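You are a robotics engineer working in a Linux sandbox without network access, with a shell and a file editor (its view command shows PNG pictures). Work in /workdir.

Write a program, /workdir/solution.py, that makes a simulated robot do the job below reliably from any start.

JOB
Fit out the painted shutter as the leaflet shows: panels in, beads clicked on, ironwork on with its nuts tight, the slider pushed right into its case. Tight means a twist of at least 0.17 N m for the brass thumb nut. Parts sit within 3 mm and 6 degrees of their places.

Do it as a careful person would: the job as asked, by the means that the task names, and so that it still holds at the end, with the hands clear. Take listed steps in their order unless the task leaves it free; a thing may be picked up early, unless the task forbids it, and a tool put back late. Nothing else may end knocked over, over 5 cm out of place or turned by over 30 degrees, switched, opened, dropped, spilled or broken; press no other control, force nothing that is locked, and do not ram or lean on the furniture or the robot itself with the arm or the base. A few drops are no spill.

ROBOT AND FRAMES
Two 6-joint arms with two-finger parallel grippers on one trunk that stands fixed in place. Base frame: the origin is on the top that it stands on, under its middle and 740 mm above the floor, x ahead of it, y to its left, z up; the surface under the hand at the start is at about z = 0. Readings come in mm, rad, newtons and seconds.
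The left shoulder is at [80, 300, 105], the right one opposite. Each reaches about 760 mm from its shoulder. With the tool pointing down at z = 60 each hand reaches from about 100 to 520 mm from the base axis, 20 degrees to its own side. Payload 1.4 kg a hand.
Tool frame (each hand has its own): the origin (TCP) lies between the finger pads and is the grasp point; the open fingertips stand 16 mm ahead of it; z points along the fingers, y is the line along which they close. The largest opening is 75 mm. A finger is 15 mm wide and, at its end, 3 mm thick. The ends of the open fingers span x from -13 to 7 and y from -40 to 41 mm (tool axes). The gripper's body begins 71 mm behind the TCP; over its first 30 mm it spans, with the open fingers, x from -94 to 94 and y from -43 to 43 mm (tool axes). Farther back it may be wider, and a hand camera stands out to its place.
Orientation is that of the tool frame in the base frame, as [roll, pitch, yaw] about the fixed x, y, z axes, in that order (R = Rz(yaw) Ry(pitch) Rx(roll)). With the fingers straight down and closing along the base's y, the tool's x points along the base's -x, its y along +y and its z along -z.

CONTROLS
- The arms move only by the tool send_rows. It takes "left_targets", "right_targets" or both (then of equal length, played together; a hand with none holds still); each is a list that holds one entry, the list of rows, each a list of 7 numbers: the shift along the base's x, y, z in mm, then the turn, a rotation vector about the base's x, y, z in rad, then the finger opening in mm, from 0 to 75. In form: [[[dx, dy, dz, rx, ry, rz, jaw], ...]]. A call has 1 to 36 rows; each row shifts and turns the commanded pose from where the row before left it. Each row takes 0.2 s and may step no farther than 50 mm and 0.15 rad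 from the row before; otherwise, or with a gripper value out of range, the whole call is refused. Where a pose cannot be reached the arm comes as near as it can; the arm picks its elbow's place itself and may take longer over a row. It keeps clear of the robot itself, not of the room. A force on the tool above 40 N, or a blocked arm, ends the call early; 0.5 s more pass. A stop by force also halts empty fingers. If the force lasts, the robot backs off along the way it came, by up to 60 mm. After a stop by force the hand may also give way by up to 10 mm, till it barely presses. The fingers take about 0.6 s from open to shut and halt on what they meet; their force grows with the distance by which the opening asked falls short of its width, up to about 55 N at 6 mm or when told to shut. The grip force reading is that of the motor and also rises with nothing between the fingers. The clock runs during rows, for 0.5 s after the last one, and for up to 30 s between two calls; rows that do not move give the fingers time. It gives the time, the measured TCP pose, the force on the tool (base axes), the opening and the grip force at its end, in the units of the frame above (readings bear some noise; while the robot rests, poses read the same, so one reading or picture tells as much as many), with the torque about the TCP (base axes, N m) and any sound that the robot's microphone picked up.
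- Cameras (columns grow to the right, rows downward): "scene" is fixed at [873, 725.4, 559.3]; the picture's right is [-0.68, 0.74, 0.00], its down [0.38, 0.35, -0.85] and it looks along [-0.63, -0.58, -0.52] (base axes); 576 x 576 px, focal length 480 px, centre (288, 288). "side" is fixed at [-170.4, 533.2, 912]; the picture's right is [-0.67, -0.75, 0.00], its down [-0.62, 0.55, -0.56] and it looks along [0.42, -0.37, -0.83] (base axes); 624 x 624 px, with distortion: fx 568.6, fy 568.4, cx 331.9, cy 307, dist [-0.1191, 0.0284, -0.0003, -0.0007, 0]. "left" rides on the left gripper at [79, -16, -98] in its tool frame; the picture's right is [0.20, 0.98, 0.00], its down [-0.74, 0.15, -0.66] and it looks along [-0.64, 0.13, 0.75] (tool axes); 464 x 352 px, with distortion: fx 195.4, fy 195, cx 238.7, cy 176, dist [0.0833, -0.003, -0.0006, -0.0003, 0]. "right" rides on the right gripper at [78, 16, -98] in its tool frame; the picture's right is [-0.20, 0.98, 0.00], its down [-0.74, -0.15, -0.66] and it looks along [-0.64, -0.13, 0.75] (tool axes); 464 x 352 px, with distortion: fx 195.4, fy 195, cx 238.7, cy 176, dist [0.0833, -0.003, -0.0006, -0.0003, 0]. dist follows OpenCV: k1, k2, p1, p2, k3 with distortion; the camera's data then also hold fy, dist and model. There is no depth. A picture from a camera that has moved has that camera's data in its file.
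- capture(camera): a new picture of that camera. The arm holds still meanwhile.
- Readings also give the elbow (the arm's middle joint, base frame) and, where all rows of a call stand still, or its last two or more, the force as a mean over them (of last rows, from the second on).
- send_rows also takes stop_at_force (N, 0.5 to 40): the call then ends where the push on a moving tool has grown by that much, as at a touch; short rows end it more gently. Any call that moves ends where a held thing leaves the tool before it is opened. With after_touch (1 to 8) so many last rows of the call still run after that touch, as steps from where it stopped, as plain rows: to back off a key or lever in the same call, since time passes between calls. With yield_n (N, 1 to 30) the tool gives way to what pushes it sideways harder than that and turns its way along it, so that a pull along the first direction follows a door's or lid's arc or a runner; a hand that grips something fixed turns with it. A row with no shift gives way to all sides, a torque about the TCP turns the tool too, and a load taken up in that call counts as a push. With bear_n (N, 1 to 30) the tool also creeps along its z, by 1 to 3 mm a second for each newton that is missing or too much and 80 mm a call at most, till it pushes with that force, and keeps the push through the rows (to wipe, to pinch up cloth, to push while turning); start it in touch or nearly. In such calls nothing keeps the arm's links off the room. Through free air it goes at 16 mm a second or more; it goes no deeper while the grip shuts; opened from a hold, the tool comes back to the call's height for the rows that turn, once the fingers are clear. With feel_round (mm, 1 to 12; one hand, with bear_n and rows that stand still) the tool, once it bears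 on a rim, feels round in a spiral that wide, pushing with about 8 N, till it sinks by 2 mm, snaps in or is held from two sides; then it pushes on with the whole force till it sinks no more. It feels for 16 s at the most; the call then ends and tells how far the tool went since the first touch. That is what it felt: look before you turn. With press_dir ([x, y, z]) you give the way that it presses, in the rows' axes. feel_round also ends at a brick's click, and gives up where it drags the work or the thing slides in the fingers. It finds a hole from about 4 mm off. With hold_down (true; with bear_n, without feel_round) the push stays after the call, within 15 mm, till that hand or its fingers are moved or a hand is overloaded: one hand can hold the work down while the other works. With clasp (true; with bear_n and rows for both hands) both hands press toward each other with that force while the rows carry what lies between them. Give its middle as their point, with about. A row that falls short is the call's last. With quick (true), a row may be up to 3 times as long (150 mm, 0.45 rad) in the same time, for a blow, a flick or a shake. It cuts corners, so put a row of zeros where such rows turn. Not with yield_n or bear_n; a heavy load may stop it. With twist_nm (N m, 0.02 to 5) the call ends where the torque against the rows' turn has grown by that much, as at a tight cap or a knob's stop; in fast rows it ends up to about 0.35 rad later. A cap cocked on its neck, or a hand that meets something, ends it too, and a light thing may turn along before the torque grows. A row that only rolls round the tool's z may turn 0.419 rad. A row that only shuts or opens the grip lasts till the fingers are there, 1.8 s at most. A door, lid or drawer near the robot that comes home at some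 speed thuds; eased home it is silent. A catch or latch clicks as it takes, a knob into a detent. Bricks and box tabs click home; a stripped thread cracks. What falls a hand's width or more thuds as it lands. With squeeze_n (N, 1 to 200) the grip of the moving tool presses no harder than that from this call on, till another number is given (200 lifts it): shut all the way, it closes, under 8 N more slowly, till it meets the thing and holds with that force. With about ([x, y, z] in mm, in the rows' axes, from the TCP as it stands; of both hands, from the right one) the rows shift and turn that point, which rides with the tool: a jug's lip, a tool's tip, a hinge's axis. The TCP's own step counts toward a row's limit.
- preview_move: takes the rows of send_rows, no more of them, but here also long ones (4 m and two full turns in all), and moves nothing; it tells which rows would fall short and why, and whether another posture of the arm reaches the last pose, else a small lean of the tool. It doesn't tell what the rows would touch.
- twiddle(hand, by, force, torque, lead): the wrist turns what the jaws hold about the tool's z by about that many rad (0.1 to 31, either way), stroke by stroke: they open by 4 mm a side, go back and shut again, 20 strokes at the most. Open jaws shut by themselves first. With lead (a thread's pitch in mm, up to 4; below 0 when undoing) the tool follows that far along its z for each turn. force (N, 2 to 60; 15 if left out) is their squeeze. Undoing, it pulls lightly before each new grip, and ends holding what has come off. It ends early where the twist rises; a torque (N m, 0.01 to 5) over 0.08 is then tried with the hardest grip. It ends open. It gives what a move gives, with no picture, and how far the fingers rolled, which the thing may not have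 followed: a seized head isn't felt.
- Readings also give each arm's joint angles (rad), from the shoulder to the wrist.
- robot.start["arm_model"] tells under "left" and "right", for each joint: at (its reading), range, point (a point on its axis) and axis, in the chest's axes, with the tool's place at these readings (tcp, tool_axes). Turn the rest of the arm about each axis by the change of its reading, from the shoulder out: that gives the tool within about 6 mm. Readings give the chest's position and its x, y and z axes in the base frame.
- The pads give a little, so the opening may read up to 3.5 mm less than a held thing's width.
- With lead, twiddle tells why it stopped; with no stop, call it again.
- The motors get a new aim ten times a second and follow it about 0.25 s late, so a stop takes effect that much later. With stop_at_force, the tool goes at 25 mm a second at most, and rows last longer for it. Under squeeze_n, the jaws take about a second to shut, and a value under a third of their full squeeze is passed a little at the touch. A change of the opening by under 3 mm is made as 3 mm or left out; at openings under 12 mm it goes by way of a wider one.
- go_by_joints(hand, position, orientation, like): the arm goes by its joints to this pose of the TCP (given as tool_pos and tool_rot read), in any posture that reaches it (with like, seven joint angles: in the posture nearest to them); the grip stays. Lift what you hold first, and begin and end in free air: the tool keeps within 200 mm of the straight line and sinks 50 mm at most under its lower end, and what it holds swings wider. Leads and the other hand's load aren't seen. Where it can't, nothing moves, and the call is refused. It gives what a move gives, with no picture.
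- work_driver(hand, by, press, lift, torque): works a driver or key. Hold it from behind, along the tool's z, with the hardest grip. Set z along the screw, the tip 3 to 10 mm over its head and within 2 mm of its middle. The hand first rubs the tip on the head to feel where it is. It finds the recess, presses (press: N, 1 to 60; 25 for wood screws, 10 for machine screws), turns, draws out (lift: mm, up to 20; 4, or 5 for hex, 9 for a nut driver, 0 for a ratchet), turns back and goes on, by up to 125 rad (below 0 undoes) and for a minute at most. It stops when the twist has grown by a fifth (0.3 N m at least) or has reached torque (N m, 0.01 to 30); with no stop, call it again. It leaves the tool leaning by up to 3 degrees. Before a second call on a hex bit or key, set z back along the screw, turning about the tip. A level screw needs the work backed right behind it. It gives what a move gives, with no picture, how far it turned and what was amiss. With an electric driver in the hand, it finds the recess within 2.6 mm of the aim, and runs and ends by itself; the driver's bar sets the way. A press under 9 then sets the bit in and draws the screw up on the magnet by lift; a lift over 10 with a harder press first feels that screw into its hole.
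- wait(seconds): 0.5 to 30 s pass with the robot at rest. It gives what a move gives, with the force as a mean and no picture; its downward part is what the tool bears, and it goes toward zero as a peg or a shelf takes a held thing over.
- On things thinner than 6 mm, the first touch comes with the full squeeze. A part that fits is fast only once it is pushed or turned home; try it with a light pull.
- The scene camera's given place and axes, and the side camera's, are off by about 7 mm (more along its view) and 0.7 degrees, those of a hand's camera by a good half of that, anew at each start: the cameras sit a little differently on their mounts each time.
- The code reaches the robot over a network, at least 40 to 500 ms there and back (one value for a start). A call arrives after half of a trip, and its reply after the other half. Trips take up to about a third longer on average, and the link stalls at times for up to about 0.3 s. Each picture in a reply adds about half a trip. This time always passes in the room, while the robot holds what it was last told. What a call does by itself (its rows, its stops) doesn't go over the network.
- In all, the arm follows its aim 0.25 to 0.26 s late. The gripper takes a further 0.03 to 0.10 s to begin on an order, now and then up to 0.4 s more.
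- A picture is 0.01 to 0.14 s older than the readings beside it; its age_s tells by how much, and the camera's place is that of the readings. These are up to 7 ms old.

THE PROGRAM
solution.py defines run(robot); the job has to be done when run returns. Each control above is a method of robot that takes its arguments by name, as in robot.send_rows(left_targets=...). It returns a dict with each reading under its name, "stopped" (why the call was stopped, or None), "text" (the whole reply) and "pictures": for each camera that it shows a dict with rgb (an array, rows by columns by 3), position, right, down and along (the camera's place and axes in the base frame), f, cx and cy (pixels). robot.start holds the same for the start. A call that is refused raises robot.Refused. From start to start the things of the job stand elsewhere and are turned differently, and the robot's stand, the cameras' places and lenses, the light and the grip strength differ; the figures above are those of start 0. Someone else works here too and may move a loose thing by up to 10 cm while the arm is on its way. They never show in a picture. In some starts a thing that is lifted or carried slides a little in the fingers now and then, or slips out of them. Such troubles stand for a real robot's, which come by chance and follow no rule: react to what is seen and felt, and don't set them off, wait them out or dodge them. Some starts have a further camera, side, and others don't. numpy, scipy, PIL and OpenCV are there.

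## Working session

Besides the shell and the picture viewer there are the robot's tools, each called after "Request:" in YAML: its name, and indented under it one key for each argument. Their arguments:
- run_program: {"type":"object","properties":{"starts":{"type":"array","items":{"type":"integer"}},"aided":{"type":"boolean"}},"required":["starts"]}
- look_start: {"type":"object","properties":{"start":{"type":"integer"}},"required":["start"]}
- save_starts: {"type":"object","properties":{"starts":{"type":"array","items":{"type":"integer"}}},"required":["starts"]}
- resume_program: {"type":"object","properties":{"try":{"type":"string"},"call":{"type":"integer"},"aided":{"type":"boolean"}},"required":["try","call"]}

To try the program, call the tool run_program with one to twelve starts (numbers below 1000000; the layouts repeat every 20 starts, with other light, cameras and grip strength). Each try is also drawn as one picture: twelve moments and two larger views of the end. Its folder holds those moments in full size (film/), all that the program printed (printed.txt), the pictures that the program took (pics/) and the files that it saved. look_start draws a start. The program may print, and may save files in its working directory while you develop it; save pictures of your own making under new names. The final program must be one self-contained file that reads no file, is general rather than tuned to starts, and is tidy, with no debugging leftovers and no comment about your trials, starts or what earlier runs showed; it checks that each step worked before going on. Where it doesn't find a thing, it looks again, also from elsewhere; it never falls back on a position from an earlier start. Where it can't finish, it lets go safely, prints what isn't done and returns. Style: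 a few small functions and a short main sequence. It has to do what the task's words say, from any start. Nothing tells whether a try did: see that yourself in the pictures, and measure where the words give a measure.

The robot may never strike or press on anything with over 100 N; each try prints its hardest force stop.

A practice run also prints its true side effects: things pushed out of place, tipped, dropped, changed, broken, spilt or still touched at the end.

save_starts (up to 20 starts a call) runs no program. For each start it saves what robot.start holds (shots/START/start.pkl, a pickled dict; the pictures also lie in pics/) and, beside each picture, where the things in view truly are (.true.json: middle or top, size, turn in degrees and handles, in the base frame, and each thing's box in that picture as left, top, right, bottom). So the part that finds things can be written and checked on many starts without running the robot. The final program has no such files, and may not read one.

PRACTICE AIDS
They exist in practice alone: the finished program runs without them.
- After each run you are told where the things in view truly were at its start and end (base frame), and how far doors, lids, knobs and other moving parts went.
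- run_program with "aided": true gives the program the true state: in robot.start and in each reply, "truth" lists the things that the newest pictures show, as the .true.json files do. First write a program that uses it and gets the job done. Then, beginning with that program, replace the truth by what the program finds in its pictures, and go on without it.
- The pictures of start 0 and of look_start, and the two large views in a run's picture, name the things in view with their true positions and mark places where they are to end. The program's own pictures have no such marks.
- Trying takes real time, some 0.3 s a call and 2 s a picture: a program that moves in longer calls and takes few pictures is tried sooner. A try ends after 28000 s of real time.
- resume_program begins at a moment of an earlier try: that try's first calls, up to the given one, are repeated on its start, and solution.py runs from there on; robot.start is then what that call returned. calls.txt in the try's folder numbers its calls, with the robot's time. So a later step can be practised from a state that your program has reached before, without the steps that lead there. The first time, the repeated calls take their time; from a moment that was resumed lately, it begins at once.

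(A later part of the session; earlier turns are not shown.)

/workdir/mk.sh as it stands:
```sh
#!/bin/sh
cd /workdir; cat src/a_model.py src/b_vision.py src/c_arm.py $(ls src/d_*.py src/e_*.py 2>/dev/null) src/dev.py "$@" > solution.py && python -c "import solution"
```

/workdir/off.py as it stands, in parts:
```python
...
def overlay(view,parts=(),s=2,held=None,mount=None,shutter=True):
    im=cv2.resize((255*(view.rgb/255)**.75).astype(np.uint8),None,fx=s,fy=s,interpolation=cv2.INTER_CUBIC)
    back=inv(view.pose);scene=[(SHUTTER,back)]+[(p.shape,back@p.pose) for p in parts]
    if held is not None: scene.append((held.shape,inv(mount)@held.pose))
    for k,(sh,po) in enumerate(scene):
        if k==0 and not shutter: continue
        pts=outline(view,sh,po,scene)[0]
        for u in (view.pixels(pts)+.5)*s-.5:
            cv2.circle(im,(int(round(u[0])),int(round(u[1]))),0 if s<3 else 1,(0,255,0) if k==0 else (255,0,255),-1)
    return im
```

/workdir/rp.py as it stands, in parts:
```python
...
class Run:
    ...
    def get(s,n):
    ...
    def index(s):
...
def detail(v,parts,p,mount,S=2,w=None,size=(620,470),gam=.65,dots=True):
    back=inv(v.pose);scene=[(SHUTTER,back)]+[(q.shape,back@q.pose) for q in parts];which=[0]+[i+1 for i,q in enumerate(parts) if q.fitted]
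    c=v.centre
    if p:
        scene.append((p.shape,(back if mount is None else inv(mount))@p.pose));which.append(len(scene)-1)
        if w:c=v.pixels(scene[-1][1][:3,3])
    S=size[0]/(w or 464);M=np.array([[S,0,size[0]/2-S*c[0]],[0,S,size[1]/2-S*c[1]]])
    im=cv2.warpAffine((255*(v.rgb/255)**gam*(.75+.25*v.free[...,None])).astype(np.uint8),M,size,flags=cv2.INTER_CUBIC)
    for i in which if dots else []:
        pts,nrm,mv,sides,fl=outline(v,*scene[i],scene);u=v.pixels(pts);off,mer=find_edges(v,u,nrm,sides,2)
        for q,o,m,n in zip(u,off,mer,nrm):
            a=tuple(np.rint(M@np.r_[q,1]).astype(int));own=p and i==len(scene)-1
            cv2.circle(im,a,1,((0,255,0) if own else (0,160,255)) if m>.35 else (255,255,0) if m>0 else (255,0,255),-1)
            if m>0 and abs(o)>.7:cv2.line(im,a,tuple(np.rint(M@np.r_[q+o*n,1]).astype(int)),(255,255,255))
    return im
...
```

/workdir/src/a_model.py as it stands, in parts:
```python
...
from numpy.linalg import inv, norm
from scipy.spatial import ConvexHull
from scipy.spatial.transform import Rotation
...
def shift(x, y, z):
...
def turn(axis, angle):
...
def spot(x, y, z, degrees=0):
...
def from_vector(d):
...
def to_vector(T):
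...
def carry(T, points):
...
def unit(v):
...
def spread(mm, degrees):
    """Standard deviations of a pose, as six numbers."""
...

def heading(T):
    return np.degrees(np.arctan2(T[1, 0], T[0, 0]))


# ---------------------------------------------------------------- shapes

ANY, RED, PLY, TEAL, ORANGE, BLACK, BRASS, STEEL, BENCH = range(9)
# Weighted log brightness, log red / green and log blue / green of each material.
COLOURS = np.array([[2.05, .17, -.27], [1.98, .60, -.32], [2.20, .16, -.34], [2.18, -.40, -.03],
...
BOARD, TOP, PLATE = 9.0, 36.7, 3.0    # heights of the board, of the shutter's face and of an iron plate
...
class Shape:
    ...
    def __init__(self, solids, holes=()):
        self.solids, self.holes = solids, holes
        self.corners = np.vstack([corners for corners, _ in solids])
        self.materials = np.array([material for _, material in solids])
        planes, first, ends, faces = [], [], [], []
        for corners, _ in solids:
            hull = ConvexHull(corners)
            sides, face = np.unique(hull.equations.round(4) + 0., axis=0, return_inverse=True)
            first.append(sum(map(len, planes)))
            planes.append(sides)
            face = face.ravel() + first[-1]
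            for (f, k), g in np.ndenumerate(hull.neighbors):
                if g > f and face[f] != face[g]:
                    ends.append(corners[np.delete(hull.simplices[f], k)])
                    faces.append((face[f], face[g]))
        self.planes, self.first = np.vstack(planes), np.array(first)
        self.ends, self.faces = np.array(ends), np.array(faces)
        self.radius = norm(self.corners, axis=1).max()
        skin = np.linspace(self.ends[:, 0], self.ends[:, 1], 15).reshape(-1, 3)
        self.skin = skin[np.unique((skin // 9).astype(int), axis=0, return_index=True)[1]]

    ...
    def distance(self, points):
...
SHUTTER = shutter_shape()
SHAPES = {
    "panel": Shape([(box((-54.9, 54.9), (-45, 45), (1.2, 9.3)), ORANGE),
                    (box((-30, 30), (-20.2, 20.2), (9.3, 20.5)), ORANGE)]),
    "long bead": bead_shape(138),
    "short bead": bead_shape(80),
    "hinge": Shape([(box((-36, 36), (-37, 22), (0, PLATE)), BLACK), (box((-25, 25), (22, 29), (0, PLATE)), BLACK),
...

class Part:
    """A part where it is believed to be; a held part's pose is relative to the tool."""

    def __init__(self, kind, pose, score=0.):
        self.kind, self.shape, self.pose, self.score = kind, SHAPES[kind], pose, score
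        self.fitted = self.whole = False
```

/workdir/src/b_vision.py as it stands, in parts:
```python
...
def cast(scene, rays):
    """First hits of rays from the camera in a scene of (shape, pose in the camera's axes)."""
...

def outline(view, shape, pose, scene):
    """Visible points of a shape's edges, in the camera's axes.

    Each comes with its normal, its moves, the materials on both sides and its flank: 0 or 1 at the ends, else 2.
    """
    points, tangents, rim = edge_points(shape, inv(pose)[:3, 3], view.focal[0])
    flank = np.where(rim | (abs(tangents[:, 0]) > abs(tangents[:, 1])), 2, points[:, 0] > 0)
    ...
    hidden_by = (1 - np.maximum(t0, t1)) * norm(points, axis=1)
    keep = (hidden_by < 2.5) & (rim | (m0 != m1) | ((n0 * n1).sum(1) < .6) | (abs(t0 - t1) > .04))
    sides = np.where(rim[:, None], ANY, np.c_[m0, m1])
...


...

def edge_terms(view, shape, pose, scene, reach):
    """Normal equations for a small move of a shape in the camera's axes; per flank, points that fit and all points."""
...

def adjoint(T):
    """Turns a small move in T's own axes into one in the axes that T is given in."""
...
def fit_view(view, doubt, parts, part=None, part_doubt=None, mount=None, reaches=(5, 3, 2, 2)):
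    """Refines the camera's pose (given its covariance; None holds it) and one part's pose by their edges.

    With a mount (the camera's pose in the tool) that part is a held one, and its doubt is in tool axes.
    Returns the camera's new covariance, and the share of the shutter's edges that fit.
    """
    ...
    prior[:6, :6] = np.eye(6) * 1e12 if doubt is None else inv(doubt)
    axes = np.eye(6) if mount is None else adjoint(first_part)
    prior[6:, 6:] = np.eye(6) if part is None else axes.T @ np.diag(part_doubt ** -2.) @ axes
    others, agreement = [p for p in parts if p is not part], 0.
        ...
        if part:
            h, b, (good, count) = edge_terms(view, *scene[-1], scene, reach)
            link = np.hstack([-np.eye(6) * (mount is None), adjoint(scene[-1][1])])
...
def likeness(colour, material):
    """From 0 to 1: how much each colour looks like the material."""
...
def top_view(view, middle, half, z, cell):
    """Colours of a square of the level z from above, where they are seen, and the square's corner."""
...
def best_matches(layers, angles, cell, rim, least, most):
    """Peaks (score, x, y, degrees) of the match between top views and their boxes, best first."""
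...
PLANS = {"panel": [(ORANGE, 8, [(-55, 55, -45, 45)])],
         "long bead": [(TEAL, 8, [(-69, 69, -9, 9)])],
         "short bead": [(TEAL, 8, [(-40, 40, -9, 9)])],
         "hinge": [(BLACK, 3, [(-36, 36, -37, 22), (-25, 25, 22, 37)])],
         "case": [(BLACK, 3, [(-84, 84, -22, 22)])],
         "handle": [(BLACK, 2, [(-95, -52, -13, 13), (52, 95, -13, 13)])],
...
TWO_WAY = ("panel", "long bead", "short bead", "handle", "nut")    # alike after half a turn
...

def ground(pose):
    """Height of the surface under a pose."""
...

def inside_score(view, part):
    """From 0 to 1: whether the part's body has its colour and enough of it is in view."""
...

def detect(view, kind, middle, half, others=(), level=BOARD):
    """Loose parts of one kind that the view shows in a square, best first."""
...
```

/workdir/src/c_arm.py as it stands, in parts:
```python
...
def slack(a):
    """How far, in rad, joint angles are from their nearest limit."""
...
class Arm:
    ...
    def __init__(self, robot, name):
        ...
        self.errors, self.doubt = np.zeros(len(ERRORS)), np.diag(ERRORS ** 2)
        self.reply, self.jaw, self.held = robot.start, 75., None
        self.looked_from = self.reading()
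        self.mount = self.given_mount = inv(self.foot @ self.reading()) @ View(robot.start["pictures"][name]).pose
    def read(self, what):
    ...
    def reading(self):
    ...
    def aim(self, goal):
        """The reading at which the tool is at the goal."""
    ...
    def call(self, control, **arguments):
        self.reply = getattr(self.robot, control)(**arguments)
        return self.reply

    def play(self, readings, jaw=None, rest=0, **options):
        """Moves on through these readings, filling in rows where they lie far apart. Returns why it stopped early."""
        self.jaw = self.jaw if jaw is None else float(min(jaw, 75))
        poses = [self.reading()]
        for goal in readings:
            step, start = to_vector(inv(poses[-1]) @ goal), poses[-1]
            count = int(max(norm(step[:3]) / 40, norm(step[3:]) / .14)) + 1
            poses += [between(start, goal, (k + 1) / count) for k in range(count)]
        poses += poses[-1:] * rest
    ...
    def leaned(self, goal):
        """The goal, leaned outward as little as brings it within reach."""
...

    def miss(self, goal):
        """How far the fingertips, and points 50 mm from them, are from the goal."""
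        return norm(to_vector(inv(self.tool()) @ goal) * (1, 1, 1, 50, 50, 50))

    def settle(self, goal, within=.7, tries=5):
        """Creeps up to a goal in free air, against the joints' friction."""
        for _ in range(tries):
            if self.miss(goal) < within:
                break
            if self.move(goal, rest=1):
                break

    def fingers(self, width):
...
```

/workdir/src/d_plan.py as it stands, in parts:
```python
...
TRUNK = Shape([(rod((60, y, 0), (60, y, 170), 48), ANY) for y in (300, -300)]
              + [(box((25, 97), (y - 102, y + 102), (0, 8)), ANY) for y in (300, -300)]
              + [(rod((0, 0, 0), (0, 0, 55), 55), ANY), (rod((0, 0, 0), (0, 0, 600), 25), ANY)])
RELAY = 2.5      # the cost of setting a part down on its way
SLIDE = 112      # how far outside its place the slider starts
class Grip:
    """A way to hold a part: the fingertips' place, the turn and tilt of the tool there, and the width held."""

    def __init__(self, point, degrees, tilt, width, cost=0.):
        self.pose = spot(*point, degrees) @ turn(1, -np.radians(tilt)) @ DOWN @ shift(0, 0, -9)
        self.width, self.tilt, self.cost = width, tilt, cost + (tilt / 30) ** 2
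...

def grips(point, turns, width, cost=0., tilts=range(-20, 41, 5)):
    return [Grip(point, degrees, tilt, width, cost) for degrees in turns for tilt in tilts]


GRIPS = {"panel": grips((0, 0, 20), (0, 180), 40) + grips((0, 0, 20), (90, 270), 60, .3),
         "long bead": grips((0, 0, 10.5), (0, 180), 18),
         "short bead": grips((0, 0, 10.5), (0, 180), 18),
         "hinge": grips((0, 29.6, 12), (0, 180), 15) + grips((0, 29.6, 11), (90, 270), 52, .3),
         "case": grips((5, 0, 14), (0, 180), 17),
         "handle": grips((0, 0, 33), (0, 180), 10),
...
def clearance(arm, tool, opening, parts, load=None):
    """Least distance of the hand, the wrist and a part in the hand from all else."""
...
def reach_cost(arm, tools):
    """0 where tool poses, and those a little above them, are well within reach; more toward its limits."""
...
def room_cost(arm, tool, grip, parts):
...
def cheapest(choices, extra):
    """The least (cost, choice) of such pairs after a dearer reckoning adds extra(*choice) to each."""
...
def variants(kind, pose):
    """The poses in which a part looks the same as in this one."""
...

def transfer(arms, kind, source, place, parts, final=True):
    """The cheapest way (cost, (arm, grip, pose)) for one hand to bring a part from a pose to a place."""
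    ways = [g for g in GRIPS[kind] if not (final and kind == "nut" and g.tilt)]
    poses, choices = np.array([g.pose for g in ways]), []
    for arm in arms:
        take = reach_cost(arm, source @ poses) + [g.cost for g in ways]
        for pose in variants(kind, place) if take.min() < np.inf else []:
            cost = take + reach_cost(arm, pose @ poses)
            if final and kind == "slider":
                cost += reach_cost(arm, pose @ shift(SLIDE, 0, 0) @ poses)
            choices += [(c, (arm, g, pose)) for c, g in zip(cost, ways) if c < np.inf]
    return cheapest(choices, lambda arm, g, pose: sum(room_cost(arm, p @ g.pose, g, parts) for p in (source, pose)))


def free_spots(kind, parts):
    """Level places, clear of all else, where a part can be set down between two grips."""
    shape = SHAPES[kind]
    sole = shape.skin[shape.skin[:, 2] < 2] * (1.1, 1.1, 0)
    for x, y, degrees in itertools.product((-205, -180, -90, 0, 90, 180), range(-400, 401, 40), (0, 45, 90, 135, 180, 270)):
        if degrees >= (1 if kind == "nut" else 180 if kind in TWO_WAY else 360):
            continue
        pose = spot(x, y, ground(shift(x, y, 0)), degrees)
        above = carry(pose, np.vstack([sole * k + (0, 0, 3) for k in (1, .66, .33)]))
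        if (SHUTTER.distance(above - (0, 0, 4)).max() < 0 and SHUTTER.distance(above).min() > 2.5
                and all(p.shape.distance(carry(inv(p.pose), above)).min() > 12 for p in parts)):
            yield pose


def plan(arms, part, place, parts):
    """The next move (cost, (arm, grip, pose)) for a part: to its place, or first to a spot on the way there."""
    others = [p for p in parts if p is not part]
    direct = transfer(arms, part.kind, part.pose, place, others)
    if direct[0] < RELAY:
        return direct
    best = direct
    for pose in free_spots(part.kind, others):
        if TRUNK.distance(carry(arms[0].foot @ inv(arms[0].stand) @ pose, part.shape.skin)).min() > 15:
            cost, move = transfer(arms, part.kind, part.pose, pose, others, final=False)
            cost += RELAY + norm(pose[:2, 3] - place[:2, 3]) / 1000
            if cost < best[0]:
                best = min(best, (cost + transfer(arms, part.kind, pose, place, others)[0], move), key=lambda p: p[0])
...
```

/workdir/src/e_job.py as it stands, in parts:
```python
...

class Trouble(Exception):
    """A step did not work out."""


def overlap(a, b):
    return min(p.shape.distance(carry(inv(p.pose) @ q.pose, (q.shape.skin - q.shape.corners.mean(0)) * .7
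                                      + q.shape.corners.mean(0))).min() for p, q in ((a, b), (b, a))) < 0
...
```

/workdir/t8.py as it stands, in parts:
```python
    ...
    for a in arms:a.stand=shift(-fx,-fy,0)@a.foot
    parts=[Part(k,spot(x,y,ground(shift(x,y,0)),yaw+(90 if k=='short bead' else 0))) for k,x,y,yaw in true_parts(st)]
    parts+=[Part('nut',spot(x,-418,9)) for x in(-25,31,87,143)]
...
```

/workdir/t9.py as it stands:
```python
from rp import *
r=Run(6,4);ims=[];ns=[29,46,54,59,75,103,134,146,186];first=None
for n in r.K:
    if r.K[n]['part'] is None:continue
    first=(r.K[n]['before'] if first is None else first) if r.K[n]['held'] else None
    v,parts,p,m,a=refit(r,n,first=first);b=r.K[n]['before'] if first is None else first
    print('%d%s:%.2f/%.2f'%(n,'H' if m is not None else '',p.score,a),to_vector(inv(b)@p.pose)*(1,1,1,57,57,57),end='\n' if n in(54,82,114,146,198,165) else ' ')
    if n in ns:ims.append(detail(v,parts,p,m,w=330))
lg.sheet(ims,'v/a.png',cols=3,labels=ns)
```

```bash
cd /workdir && cp -r src tmp/src_ctx3 && python - <<'E'
import re
def sub(path,a,b,n=1):
    s=open(path).read();assert s.count(a)>=1,(path,a);open(path,'w').write(s.replace(a,b) if n==0 else s.replace(a,b,n))
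A,B,C,D='src/a_model.py','src/b_vision.py','src/c_arm.py','src/d_plan.py'
sub(A,'from scipy.spatial import ConvexHull','from scipy.optimize import linprog\nfrom scipy.spatial import ConvexHull')
sub(A,'''def heading(T):
    return np.degrees(np.arctan2(T[1, 0], T[0, 0]))
''','''def heading(T):
    return np.degrees(np.arctan2(T[1, 0], T[0, 0]))


def apart(A, B):
    """How far the origins of two poses, and points 50 mm from them, lie apart."""
    return norm(to_vector(inv(A) @ B) * (1, 1, 1, 50, 50, 50))
''')
sub(A,'''        self.radius = norm(self.corners, axis=1).max()
''','''        self.radius = norm(self.corners, axis=1).max()
        self.middle = (self.corners.min(0) + self.corners.max(0)) / 2
''')
sub(A,'''class Part:
''','''class Trouble(Exception):
    """A step did not work out."""


class Part:
''')
# vision
sub(B,'def outline(view, shape, pose, scene):','def outline(view, shape, pose, scene, creases):')
sub(B,'''(rim | (m0 != m1) | ((n0 * n1).sum(1) < .6) | (abs(t0 - t1) > .04))''','''(rim | (m0 != m1) | (abs(t0 - t1) > .04) | creases & ((n0 * n1).sum(1) < .6))''')
sub(B,'def edge_terms(view, shape, pose, scene, reach):','def edge_terms(view, shape, pose, scene, reach, creases=False):')
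sub(B,'outline(view, shape, pose, scene)\n','outline(view, shape, pose, scene, creases)\n')
sub(B,'edge_terms(view, *scene[-1], scene, reach)','edge_terms(view, *scene[-1], scene, reach, True)')
sub(B,'''    With a mount (the camera's pose in the tool) that part is a held one, and its doubt is in tool axes.
''','''    With a mount (the camera's pose in the tool) that part is a held one, and its doubt is about the tool.
''')
sub(B,'''    axes = np.eye(6) if mount is None else adjoint(first_part)
''','''    axes = adjoint(shift(*-first_part[:3, 3]) @ first_part if mount is None else first_part)
''')
s=open(B).read()
i=s.index('def ground(pose):');j=s.index('def inside_score');k=s.index('def detect(')
s=s[:i]+'''def ground(points, parts=()):
    """Heights of what lies uppermost at some points."""
    eye = np.r_[points[:, :2].mean(0), 5000]
    scene = [(SHUTTER, shift(*-eye))] + [(p.shape, shift(*-eye) @ p.pose) for p in parts]
    return (1 - cast(scene, points * (1, 1, 0) - eye)[0].clip(max=1)) * eye[2]


def resting(shape, pose, parts):
    """The poses in which a shape may rest about there: level, and aslant where it lies across an edge."""
    middle, skin = carry(pose, shape.middle), carry(pose, shape.skin)
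    under = ground(skin, parts)
    poses = [shift(0, 0, np.median(under) - skin[:, 2].min() + shape.corners[:, 2].min()) @ pose]
    if np.ptp(under) > 2:
        lift, a, b = linprog([1, 0, 0], -np.c_[np.ones(len(skin)), (skin - middle)[:, :2]], skin[:, 2] - under,
                             bounds=[(None, None), (-.5, .5), (-.5, .5)]).x
        poses.append(shift(*middle) @ from_vector([0, 0, lift, *np.arctan([b, -a]), 0]) @ shift(*-middle) @ pose)
    return poses


def lying_doubt(part):
    level = abs(part.pose[2, :3]).max() > np.cos(.025)
    return spread((8, 8, .4), (.3, .3, 8)) if level else spread((8, 8, 2), (5, 5, 8))


def rolled(kind, degrees):
    """Turns a part about its length, around its middle."""
    return shift(*SHAPES[kind].middle) @ turn(0, np.radians(degrees)) @ shift(*-SHAPES[kind].middle)


'''+s[j:k]+'''def examine(view, kind, pose, others):
    """The part that best fits the view, of those that lie about there in any of the ways that look much alike."""
    turns = {"hinge": (0, 90, 180, 270), "case": (0, 180)}.get(kind, [0])
    seen, found = carry(pose, SHAPES[kind].middle), []
    for degrees, roll in itertools.product(turns, (0, 90) if "bead" in kind else [0]):
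        laid = spot(*seen[:2], 0, heading(pose) + degrees) @ rolled(kind, roll)
        for guess in resting(SHAPES[kind], laid, others):
            sight, higher = view.pose[:3, 3] - seen, carry(guess, SHAPES[kind].middle)[2] - seen[2]
            part = Part(kind, shift(*sight[:2] * higher / sight[2], 0) @ guess)
            fit_view(view, None, others, part, lying_doubt(part), reaches=(8, 5, 3, 2, 2))
            part.score *= inside_score(view, part) * (.9 if roll else 1)
            found.append(part)
    return max(found, key=lambda p: p.score)


def detect(view, kind, middle, half, others=()):
    """Loose parts of one kind that the view shows in a square, best first."""
    layers = []
    for material, height, boxes in PLANS[kind]:
        colour, seen, corner = top_view(view, middle, half, BOARD + height, 2)
        layers.append((likeness(colour, material) * seen, boxes))
    if layers[-1][0].sum() < 20:
        return []
    angles = range(0, 1 if kind == "nut" else 180 if kind in TWO_WAY else 360, 6)
    found = [examine(view, kind, spot(corner[0] + x, corner[1] + y, BOARD, degrees), others)
             for _, x, y, degrees in best_matches(layers, angles, 2, 12, .25, 6) if corner[0] + x < 260]
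    return sorted(found, key=lambda p: -p.score)

'''
open(B,'w').write(s)
# arm
sub(C,'''self.reply, self.jaw, self.held = robot.start, 75., None
''','''self.reply, self.jaw, self.heard = robot.start, 75., ""
        self.held = self.grasp = None                       # the part in the hand, and the way it was taken
''')
sub(C,'''        self.reply = getattr(self.robot, control)(**arguments)
        return self.reply
''','''        try:
            self.reply = getattr(self.robot, control)(**arguments)
        except self.robot.Refused as refusal:
            raise Trouble(f"a move was refused: {refusal}")
        self.heard += str(self.reply.get("heard", ""))
        if self.held and self.read("gripper_width") < self.grasp.width - 6:
            self.held = None
            raise Trouble("it slipped out of the fingers")
        return self.reply
''')
sub(C,'''            count = int(max(norm(step[:3]) / 40, norm(step[3:]) / .14)) + 1
''','''            count = int(max(norm(step[:3]) / 40, norm(step[3:]) / (.4 if options.get("quick") else .14))) + 1
''')
sub(C,'''    def miss(self, goal):
        """How far the fingertips, and points 50 mm from them, are from the goal."""
        return norm(to_vector(inv(self.tool()) @ goal) * (1, 1, 1, 50, 50, 50))

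''','''    def press(self, way, newtons, **options):
        """Bears on something in a direction."""
        way = unit((self.aim(shift(*10 * way) @ self.tool()) - self.reading())[:3, 3])
        self.play([], rest=6, bear_n=newtons, press_dir=way.tolist(), **options)

''')
sub(C,'''            if self.miss(goal) < within:
                break
            if self.move(goal, rest=1):
                break
''','''            if apart(self.tool(), goal) < within or self.move(goal, rest=1):
                break
''')
# planning
sub(D,'''    def __init__(self, point, degrees, tilt, width, cost=0.):
        self.pose = spot(*point, degrees) @''','''    def __init__(self, point, degrees, tilt, width, cost, face):
        self.pose = face @ spot(*point, degrees) @''')
sub(D,'''def grips(point, turns, width, cost=0., tilts=range(-20, 41, 5)):
    return [Grip(point, degrees, tilt, width, cost) for degrees in turns for tilt in tilts]

''','''def grips(point, turns, width, cost=0., tilts=range(-20, 41, 5), face=np.eye(4)):
    return [Grip(point, degrees, tilt, width, cost, face) for degrees in turns for tilt in tilts]


# A bead that lies on its side or its back is taken by the very fingertips, to be toppled.
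BEAD_GRIPS = grips((0, 0, 10.5), (0, 180), 18) + [
    grip for roll, z, width in ((90, 16.4, 14), (-90, 16.4, 14), (180, 14.6, 18))
    for grip in grips((0, 0, z), (0, 180), width, tilts=range(-20, 21, 10), face=rolled("short bead", roll))]
''')
sub(D,'''grips((0, 0, 10.5), (0, 180), 18),
''','''BEAD_GRIPS,
''',0)
s=open(D).read()
s=s[:s.index('def transfer(')]+'''def transfer(arms, kind, source, place, parts, final=True):
    """The cheapest way (cost, (arm, grip, pose)) for one hand to bring a part from a pose to a place."""
    ways = [g for g in GRIPS[kind] if (source @ g.pose)[2, 2] < -.65 and not (final and kind == "nut" and g.tilt)]
    poses, choices = np.array([g.pose for g in ways]).reshape(-1, 4, 4), []
    for arm in arms if ways else []:
        take = reach_cost(arm, source @ poses) + [g.cost for g in ways]
        for pose in variants(kind, place) if take.min() < np.inf else []:
            cost = take + reach_cost(arm, pose @ poses)
            if final and kind == "slider":
                cost += reach_cost(arm, pose @ shift(SLIDE, 0, 0) @ poses)
            choices += [(c, (arm, g, pose)) for c, g in zip(cost, ways) if c < np.inf and (pose @ g.pose)[2, 2] < -.3]
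    return cheapest(choices, lambda arm, g, pose: sum(room_cost(arm, p @ g.pose, g, parts) for p in (source, pose)))


def free_spots(arm, kind, parts):
    """Level places, clear of all else, where a part can be set down between two grips."""
    shape = SHAPES[kind]
    sole = shape.skin[shape.skin[:, 2] < 2] * (1.1, 1.1, 0)
    things = [(p.shape, p.pose) for p in parts] + [(TRUNK, arm.stand @ inv(arm.foot))]
    turns = [0] if kind == "nut" else range(0, 180 if kind in TWO_WAY else 360, 45)
    for x, y, degrees in itertools.product((-205, -180, -90, 0, 90, 180), range(-400, 401, 40), turns):
        pose = spot(x, y, ground(np.array([[x, y, 0.]]))[0], degrees)
        above = carry(pose, np.vstack([sole * k + (0, 0, 3) for k in (1, .66, .33)]))
        if (SHUTTER.distance(above - (0, 0, 4)).max() < 0 and SHUTTER.distance(above).min() > 2.5
                and all(thing.distance(carry(inv(there), above)).min() > 14 for thing, there in things)):
            yield pose


def leanings(part):
    """How a part is to be set down: upright, or so that it topples a quarter turn toward upright."""
    roll = 90 * round(np.arctan2(part.pose[2, 1], part.pose[2, 2]) / (np.pi / 2))
    if not roll:
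        return [np.eye(4)]
    poses = [rolled(part.kind, r) for r in ((117, -117) if abs(roll) == 180 else [roll * .37])]
    return [shift(0, 0, -carry(pose, part.shape.corners)[:, 2].min()) @ pose for pose in poses]


def plan(arms, part, place, parts):
    """The next move (cost, (arm, grip, pose)) for a part: to its place, or first to a spot on the way there."""
    others = [p for p in parts if p is not part]
    best = transfer(arms, part.kind, part.pose, place, others)
    if best[0] > RELAY:
        for pose, lean in itertools.product(free_spots(arms[0], part.kind, others), leanings(part)):
            cost, move = transfer(arms, part.kind, part.pose, pose @ lean, others, final=False)
            cost += RELAY + norm(pose[:2, 3] - place[:2, 3]) / 1000
            if cost < best[0]:
                best = min(best, (cost + transfer(arms, part.kind, pose, place, others)[0], move), key=lambda p: p[0])
    return best


def stroke(arm, place, parts):
    """The longest run of tool poses, turning clockwise, along which a hand can turn a nut on its stud."""
    radial = np.degrees(np.arctan2(*(place - arm.stand)[1::-1, 3]))
    runs = [[]]
    for degrees in range(140, -141, -7):
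        upright = spot(*place[:3, 3], radial + degrees) @ shift(0, 0, 3) @ GRIPS["nut"][0].pose
        tool = arm.leaned(upright)
        if apart(tool, upright) < 3.5 and slack(arm.angles(tool)) > .02 and clearance(arm, tool, 34, parts) > 1:
            runs[-1].append(tool)
        else:
            runs.append([])
    return max(runs, key=len)

'''
open(D,'w').write(s)
sub('rp.py','outline(v,*scene[i],scene)','outline(v,*scene[i],scene,bool(p) and i==len(scene)-1)')
sub('off.py','outline(view,sh,po,scene)','outline(view,sh,po,scene,False)')
sub('t8.py','ground(shift(x,y,0))','ground(np.array([[x,y,0.]]))[0]')
E
python t9.py | cut -c1-400; for s in 0 5; do python t6.py $s; done
```

```text
29:0.83/0.85 [-0.1  0.5  0.1 -0.   0.   0.1] 31:0.85/0.71 [-0.2  0.5  0.  -0.1 -0.   0.2] 38H:0.60/0.82 [-0.3  0.6  0.3  0.   0.1  0.2] 40H:0.71/0.81 [-0.3  0.7  0.6  0.3 -0.2  0.1] 43H:0.71/0.70 [-0.3  0.7  0.6  0.3 -0.2  0.2] 46H:0.54/0.77 [-0.5  0.7  1.1  0.7  0.9  0.1] 49H:0.51/0.76 [ 0.2  1.2  0.8  1.1  0.9 -0. ] 54:0.61/0.78 [-0.2  0.3  0.9 -1.2  0.4 -0.3]
57:0.82/0.77 [-0.2  0.  -0.1 -0.1 -0.   0.1] 59:0.62/0.72 [ 0.7  0.3 -0.1  0.   0.2 -0.2] 66H:0.39/0.71 [-0.2  0.7  0.3  1.   0.5 -0.2] 69H:0.56/0.81 [-1.8  0.2 -0.  -0.3  0.2 -0.1] 71H:0.48/0.83 [-1.5  0.5  0.1  0.2 -0.1  0.1] 75H:0.41/0.80 [-0.7  0.5  0.1  0.5 -1.2  0.3] 78H:0.61/0.79 [-1.7  0.2  0.1 -0.5  1.5  0.2] 82:0.78/0.86 [-1.2 -0.   2.   0.1  0.4  0.1]
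85:0.86/0.79 [-0.9  0.4  0.1  0.  -0.   1. ] 87:0.83/0.76 [-0.8  0.4  0.1  0.1 -0.1  0.3] 94H:0.76/0.79 [ 0.3 -0.5 -0.  -0.2 -0.8  0. ] 96H:0.80/0.81 [ 0.1 -0.6 -0.  -0.8 -0.1  0. ] 98H:0.74/0.84 [ 0.  -0.8 -0.  -1.1  0.1 -0.1] 103H:0.59/0.82 [ 0.1 -0.5  0.1 -0.6 -0.2  0.3] 110H:0.61/0.79 [ 0.5 -0.5  0.3 -0.5 -1.6  0.5] 114:0.74/0.84 [-0.4  1.2  1.4  2.7 -0.9  0.2]
116:0.75/0.70 [-0.  -1.2 -0.1  0.  -0.   0.1] 118:0.70/0.54 [ 1.  -0.4 -0.2  0.1 -0.   0.1] 124H:0.51/0.60 [ 0.8 -0.2  0.3 -0.1 -0.7  0.8] 126H:0.45/0.74 [ 0.6 -0.   0.3 -0.1 -0.8  0.8] 129H:0.40/0.75 [ 0.4 -0.3  0.6 -0.6 -0.7  0. ] 134H:0.39/0.73 [ 0.3 -0.2  0.3  0.  -1.3  0.6] 141H:0.37/0.69 [-0.3 -0.9  1.3 -2.3  3.5  0.9] 146:0.63/0.79 [ 0.8 -0.2 -0.9  1.1 -2.4  1. ]
149:0.75/0.77 [-1.3 -0.3  0.1  0.  -0.  -0.5] 151:0.79/0.75 [-0.6  0.  -0.   0.  -0.   0. ] 157H:0.83/0.77 [-0.3  0.3 -0.2  0.5  0.5 -0. ] 159H:0.83/0.71 [-0.4  0.5 -0.1  0.8  1.  -0. ] 165:0.86/0.76 [-0.7 -0.2 -0.1 -1.   0.7  0. ]
168:0.81/0.76 [-0.6 -0.3  0.3 -1.4  2.3 -0. ] 170:0.75/0.72 [-0.3 -0.7  0.5 -1.9  0.7 -0.1] 179H:0.82/0.76 [ 1.1  0.3 -0.   0.5 -1.3  0. ] 181H:0.80/0.70 [ 1.   0.4 -0.1  0.5 -1.1  0. ] 184H:0.69/0.70 [ 0.7 -0.2 -0.1 -0.5 -0.6  0. ] 186H:0.72/0.66 [ 0.8 -0.1  0.  -0.  -0.8 -0. ] 191H:0.74/0.62 [ 1.9  0.8  0.2  0.5 -1.4 -0. ] 198:0.71/0.77 [ 0.   0.4  1.9  0.4 -3.1 -0.2]
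1 3.2s panel 0.82 ok0.5/-0; hinge 0.76 ok0.9/-0; hinge 0.76 ok0.7/-0
2 3.0s long  0.42 X(87,330); short 0.64 ok0.3/90; hinge 0.78 ok0.9/-0; hinge 0.42 X(198,-58); hinge 0.41 X(198,-129); hinge 0.38 X(170,-53); case 0.82 ok0.7/0; handl 0.82 ok0.3/180
3 3.3s long  0.83 ok0.3/-180; long  0.77 ok0.8/-180; long  0.71 ok0.3/-180; short 0.61 X(23,-315); short 0.59 X(-24,-276); short 0.54 X(71,-278); short 0.54 X(71,-316); short 0.52 X(23,-276); short 0.51 X(-24,-315); hinge 0.63 X(171,-57); hinge 0.46 X(175,-139); hinge 0.44 X(174,-98); hinge 0.44 X(197,-57); hinge 0.43 X(194,-95); hinge 0.36 X(193,-139); nut 0.83 ok0.6/-72
4 2.2s handl 0.68 ok0.6/180
7 3.3s panel 0.85 ok0.1/-0; long  0.43 X(-146,283); long  0.41 X(47,288); long  0.39 X(86,330); long  0.37 X(5,242); long  0.36 X(-59,242); short 0.83 ok0.4/90; short 0.82 ok0.3/90; short 0.69 ok0.2/90; short 0.62 ok1.1/89; hinge 0.81 ok0.8/0
8 3.5s panel 0.79 ok0.9/-1; long  0.36 X(-149,283); long  0.31 X(87,330); short 0.91 ok0.4/90; short 0.90 ok0.3/90; short 0.81 ok0.4/90; hinge 0.75 ok0.7/0; hinge 0.71 ok0.9/1
9 3.3s hinge 0.39 X(-264,299)
11 2.4s short 0.32 X(119,-333); nut 0.81 X(143,-417); nut 0.80 X(87,-418); nut 0.71 X(32,-418); slide 0.76 ok0.5/-0
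12 3.7s long  0.90 ok0.1/-180; long  0.87 ok0.3/-180; long  0.83 ok0.4/-180; short 0.31 X(23,-276); hinge 0.37 X(198,-150); hinge 0.36 X(172,-151); case 0.80 ok0.1/-0; nut 0.85 X(88,-417); nut 0.83 X(144,-417); slide 0.85 ok0.2/0
13 3.8s hinge 0.45 X(177,-150); hinge 0.40 X(195,-114); hinge 0.38 X(173,-61); hinge 0.34 X(177,-106); hinge 0.32 X(199,-150); case 0.87 ok0.6/-0
14 2.9s long  0.51 X(101,-271); short 0.35 X(70,-276); short 0.34 X(13,-313); short 0.30 X(-25,-320)
15 3.4s long  0.79 ok1.3/180; long  0.71 ok1.3/180; short 0.57 X(-26,-276); short 0.51 X(21,-333); short 0.49 X(69,-276); short 0.46 X(69,-333); short 0.38 X(11,-275)
16 3.3s short 0.44 X(-24,-276)
17 3.2s short 0.76 X(22,-333); short 0.44 X(-24,-333); nut 0.85 X(31,-417); nut 0.85 X(87,-417); nut 0.78 X(142,-417); nut 0.77 ok0.4/-72
18 2.7s short 0.49 X(-34,-281); nut 0.85 X(87,-419); nut 0.84 X(31,-420); nut 0.81 X(143,-420); nut 0.69 ok1.8/-71; nut 0.68 X(-80,-447)
19 1.7s hinge 0.31 X(-265,-431)
2 2.7s short 0.71 ok0.4/90; hinge 0.77 ok1.1/1; hinge 0.76 ok1.0/-0
3 3.1s panel 0.40 ok1.3/180; short 0.70 ok3.2/88; short 0.68 ok1.5/89; hinge 0.84 ok1.4/-0; hinge 0.64 ok1.0/1
4 3.3s panel 0.79 ok0.6/180; panel 0.74 ok1.3/-0; short 0.72 ok1.9/90; short 0.63 ok1.6/89; short 0.54 ok2.1/88; hinge 0.60 ok1.4/2
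5 3.4s panel 0.80 ok0.6/-180; panel 0.72 ok0.6/-0; short 0.71 ok3.1/88
6 3.1s panel 0.75 ok1.3/-180; short 0.74 ok1.4/90; short 0.63 ok6.4/90; short 0.59 ok1.4/90
8 2.5s panel 0.67 ok2.4/-0; long  0.30 X(-92,310); short 0.64 X(-66,332)
10 2.3s short 0.44 X(71,-333); short 0.40 X(119,-307); short 0.37 X(119,-333); short 0.35 X(71,-318); nut 0.88 X(-23,-417); nut 0.87 X(87,-417); nut 0.87 X(32,-417); nut 0.83 X(160,-447); nut 0.79 ok0.4/41; slide 0.31 X(118,-430)
11 3.5s long  0.90 ok0.1/-180; long  0.88 ok0.2/-180; long  0.87 ok0.1/-180; long  0.80 ok0.3/180; short 0.44 X(-24,-334); short 0.43 X(23,-276); short 0.43 X(71,-276); short 0.41 X(71,-333); short 0.36 X(23,-333); short 0.32 X(119,-276); hinge 0.39 X(198,-58); hinge 0.33 X(197,-152); hinge 0.32 X(198,-111); case 0.88 ok0.5/-0; nut 0.87 X(88,-417); nut 0.87 X(160,-447); nut 0.86 X(32,-418); nut 0.77 X(-23,-418); nut 0.39 X(202,-281); slide 0.83 ok0.8/0; slide 0.31 X(75,-367)
12 3.4s short 0.85 ok0.2/90; hinge 0.82 ok0.4/-0; hinge 0.38 X(198,-57); hinge 0.37 X(195,-153); hinge 0.32 X(171,-55); hinge 0.30 X(173,-118); case 0.83 ok0.3/0; handl 0.82 ok0.2/-180
13 3.2s panel 0.89 ok0.6/-0; long  0.41 X(-58,290); long  0.37 X(-117,290); short 0.88 ok0.3/90; short 0.86 ok0.2/90; short 0.83 ok0.3/90; hinge 0.84 ok0.6/0; hinge 0.65 ok3.4/92
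14 2.6s panel 0.83 ok1.2/180; long  0.46 X(4,290); long  0.41 X(-87,294); long  0.33 X(-32,290); short 0.89 ok0.6/90; short 0.68 ok2.7/89; handl 0.81 ok0.6/-180
15 3.1s long  0.32 X(-59,290); long  0.30 X(-149,157); short 0.85 ok0.8/90; short 0.84 ok1.0/90; short 0.78 ok4.2/90
16 2.8s short 0.88 ok0.5/90; short 0.68 ok3.0/88; hinge 0.41 X(-264,-2)
17 3.2s long  0.88 ok0.7/-180; short 0.50 X(70,-276); short 0.45 X(119,-332); short 0.44 X(71,-321); short 0.35 X(119,-276); nut 0.31 X(196,-294); slide 0.75 ok0.4/-0
18 3.7s hinge 0.52 X(170,-63); hinge 0.47 X(179,-152); hinge 0.43 X(195,-152); hinge 0.41 X(177,-107); case 0.88 ok0.8/0
19 2.9s hinge 0.35 X(-266,-128); nut 0.79 ok0.2/41
```

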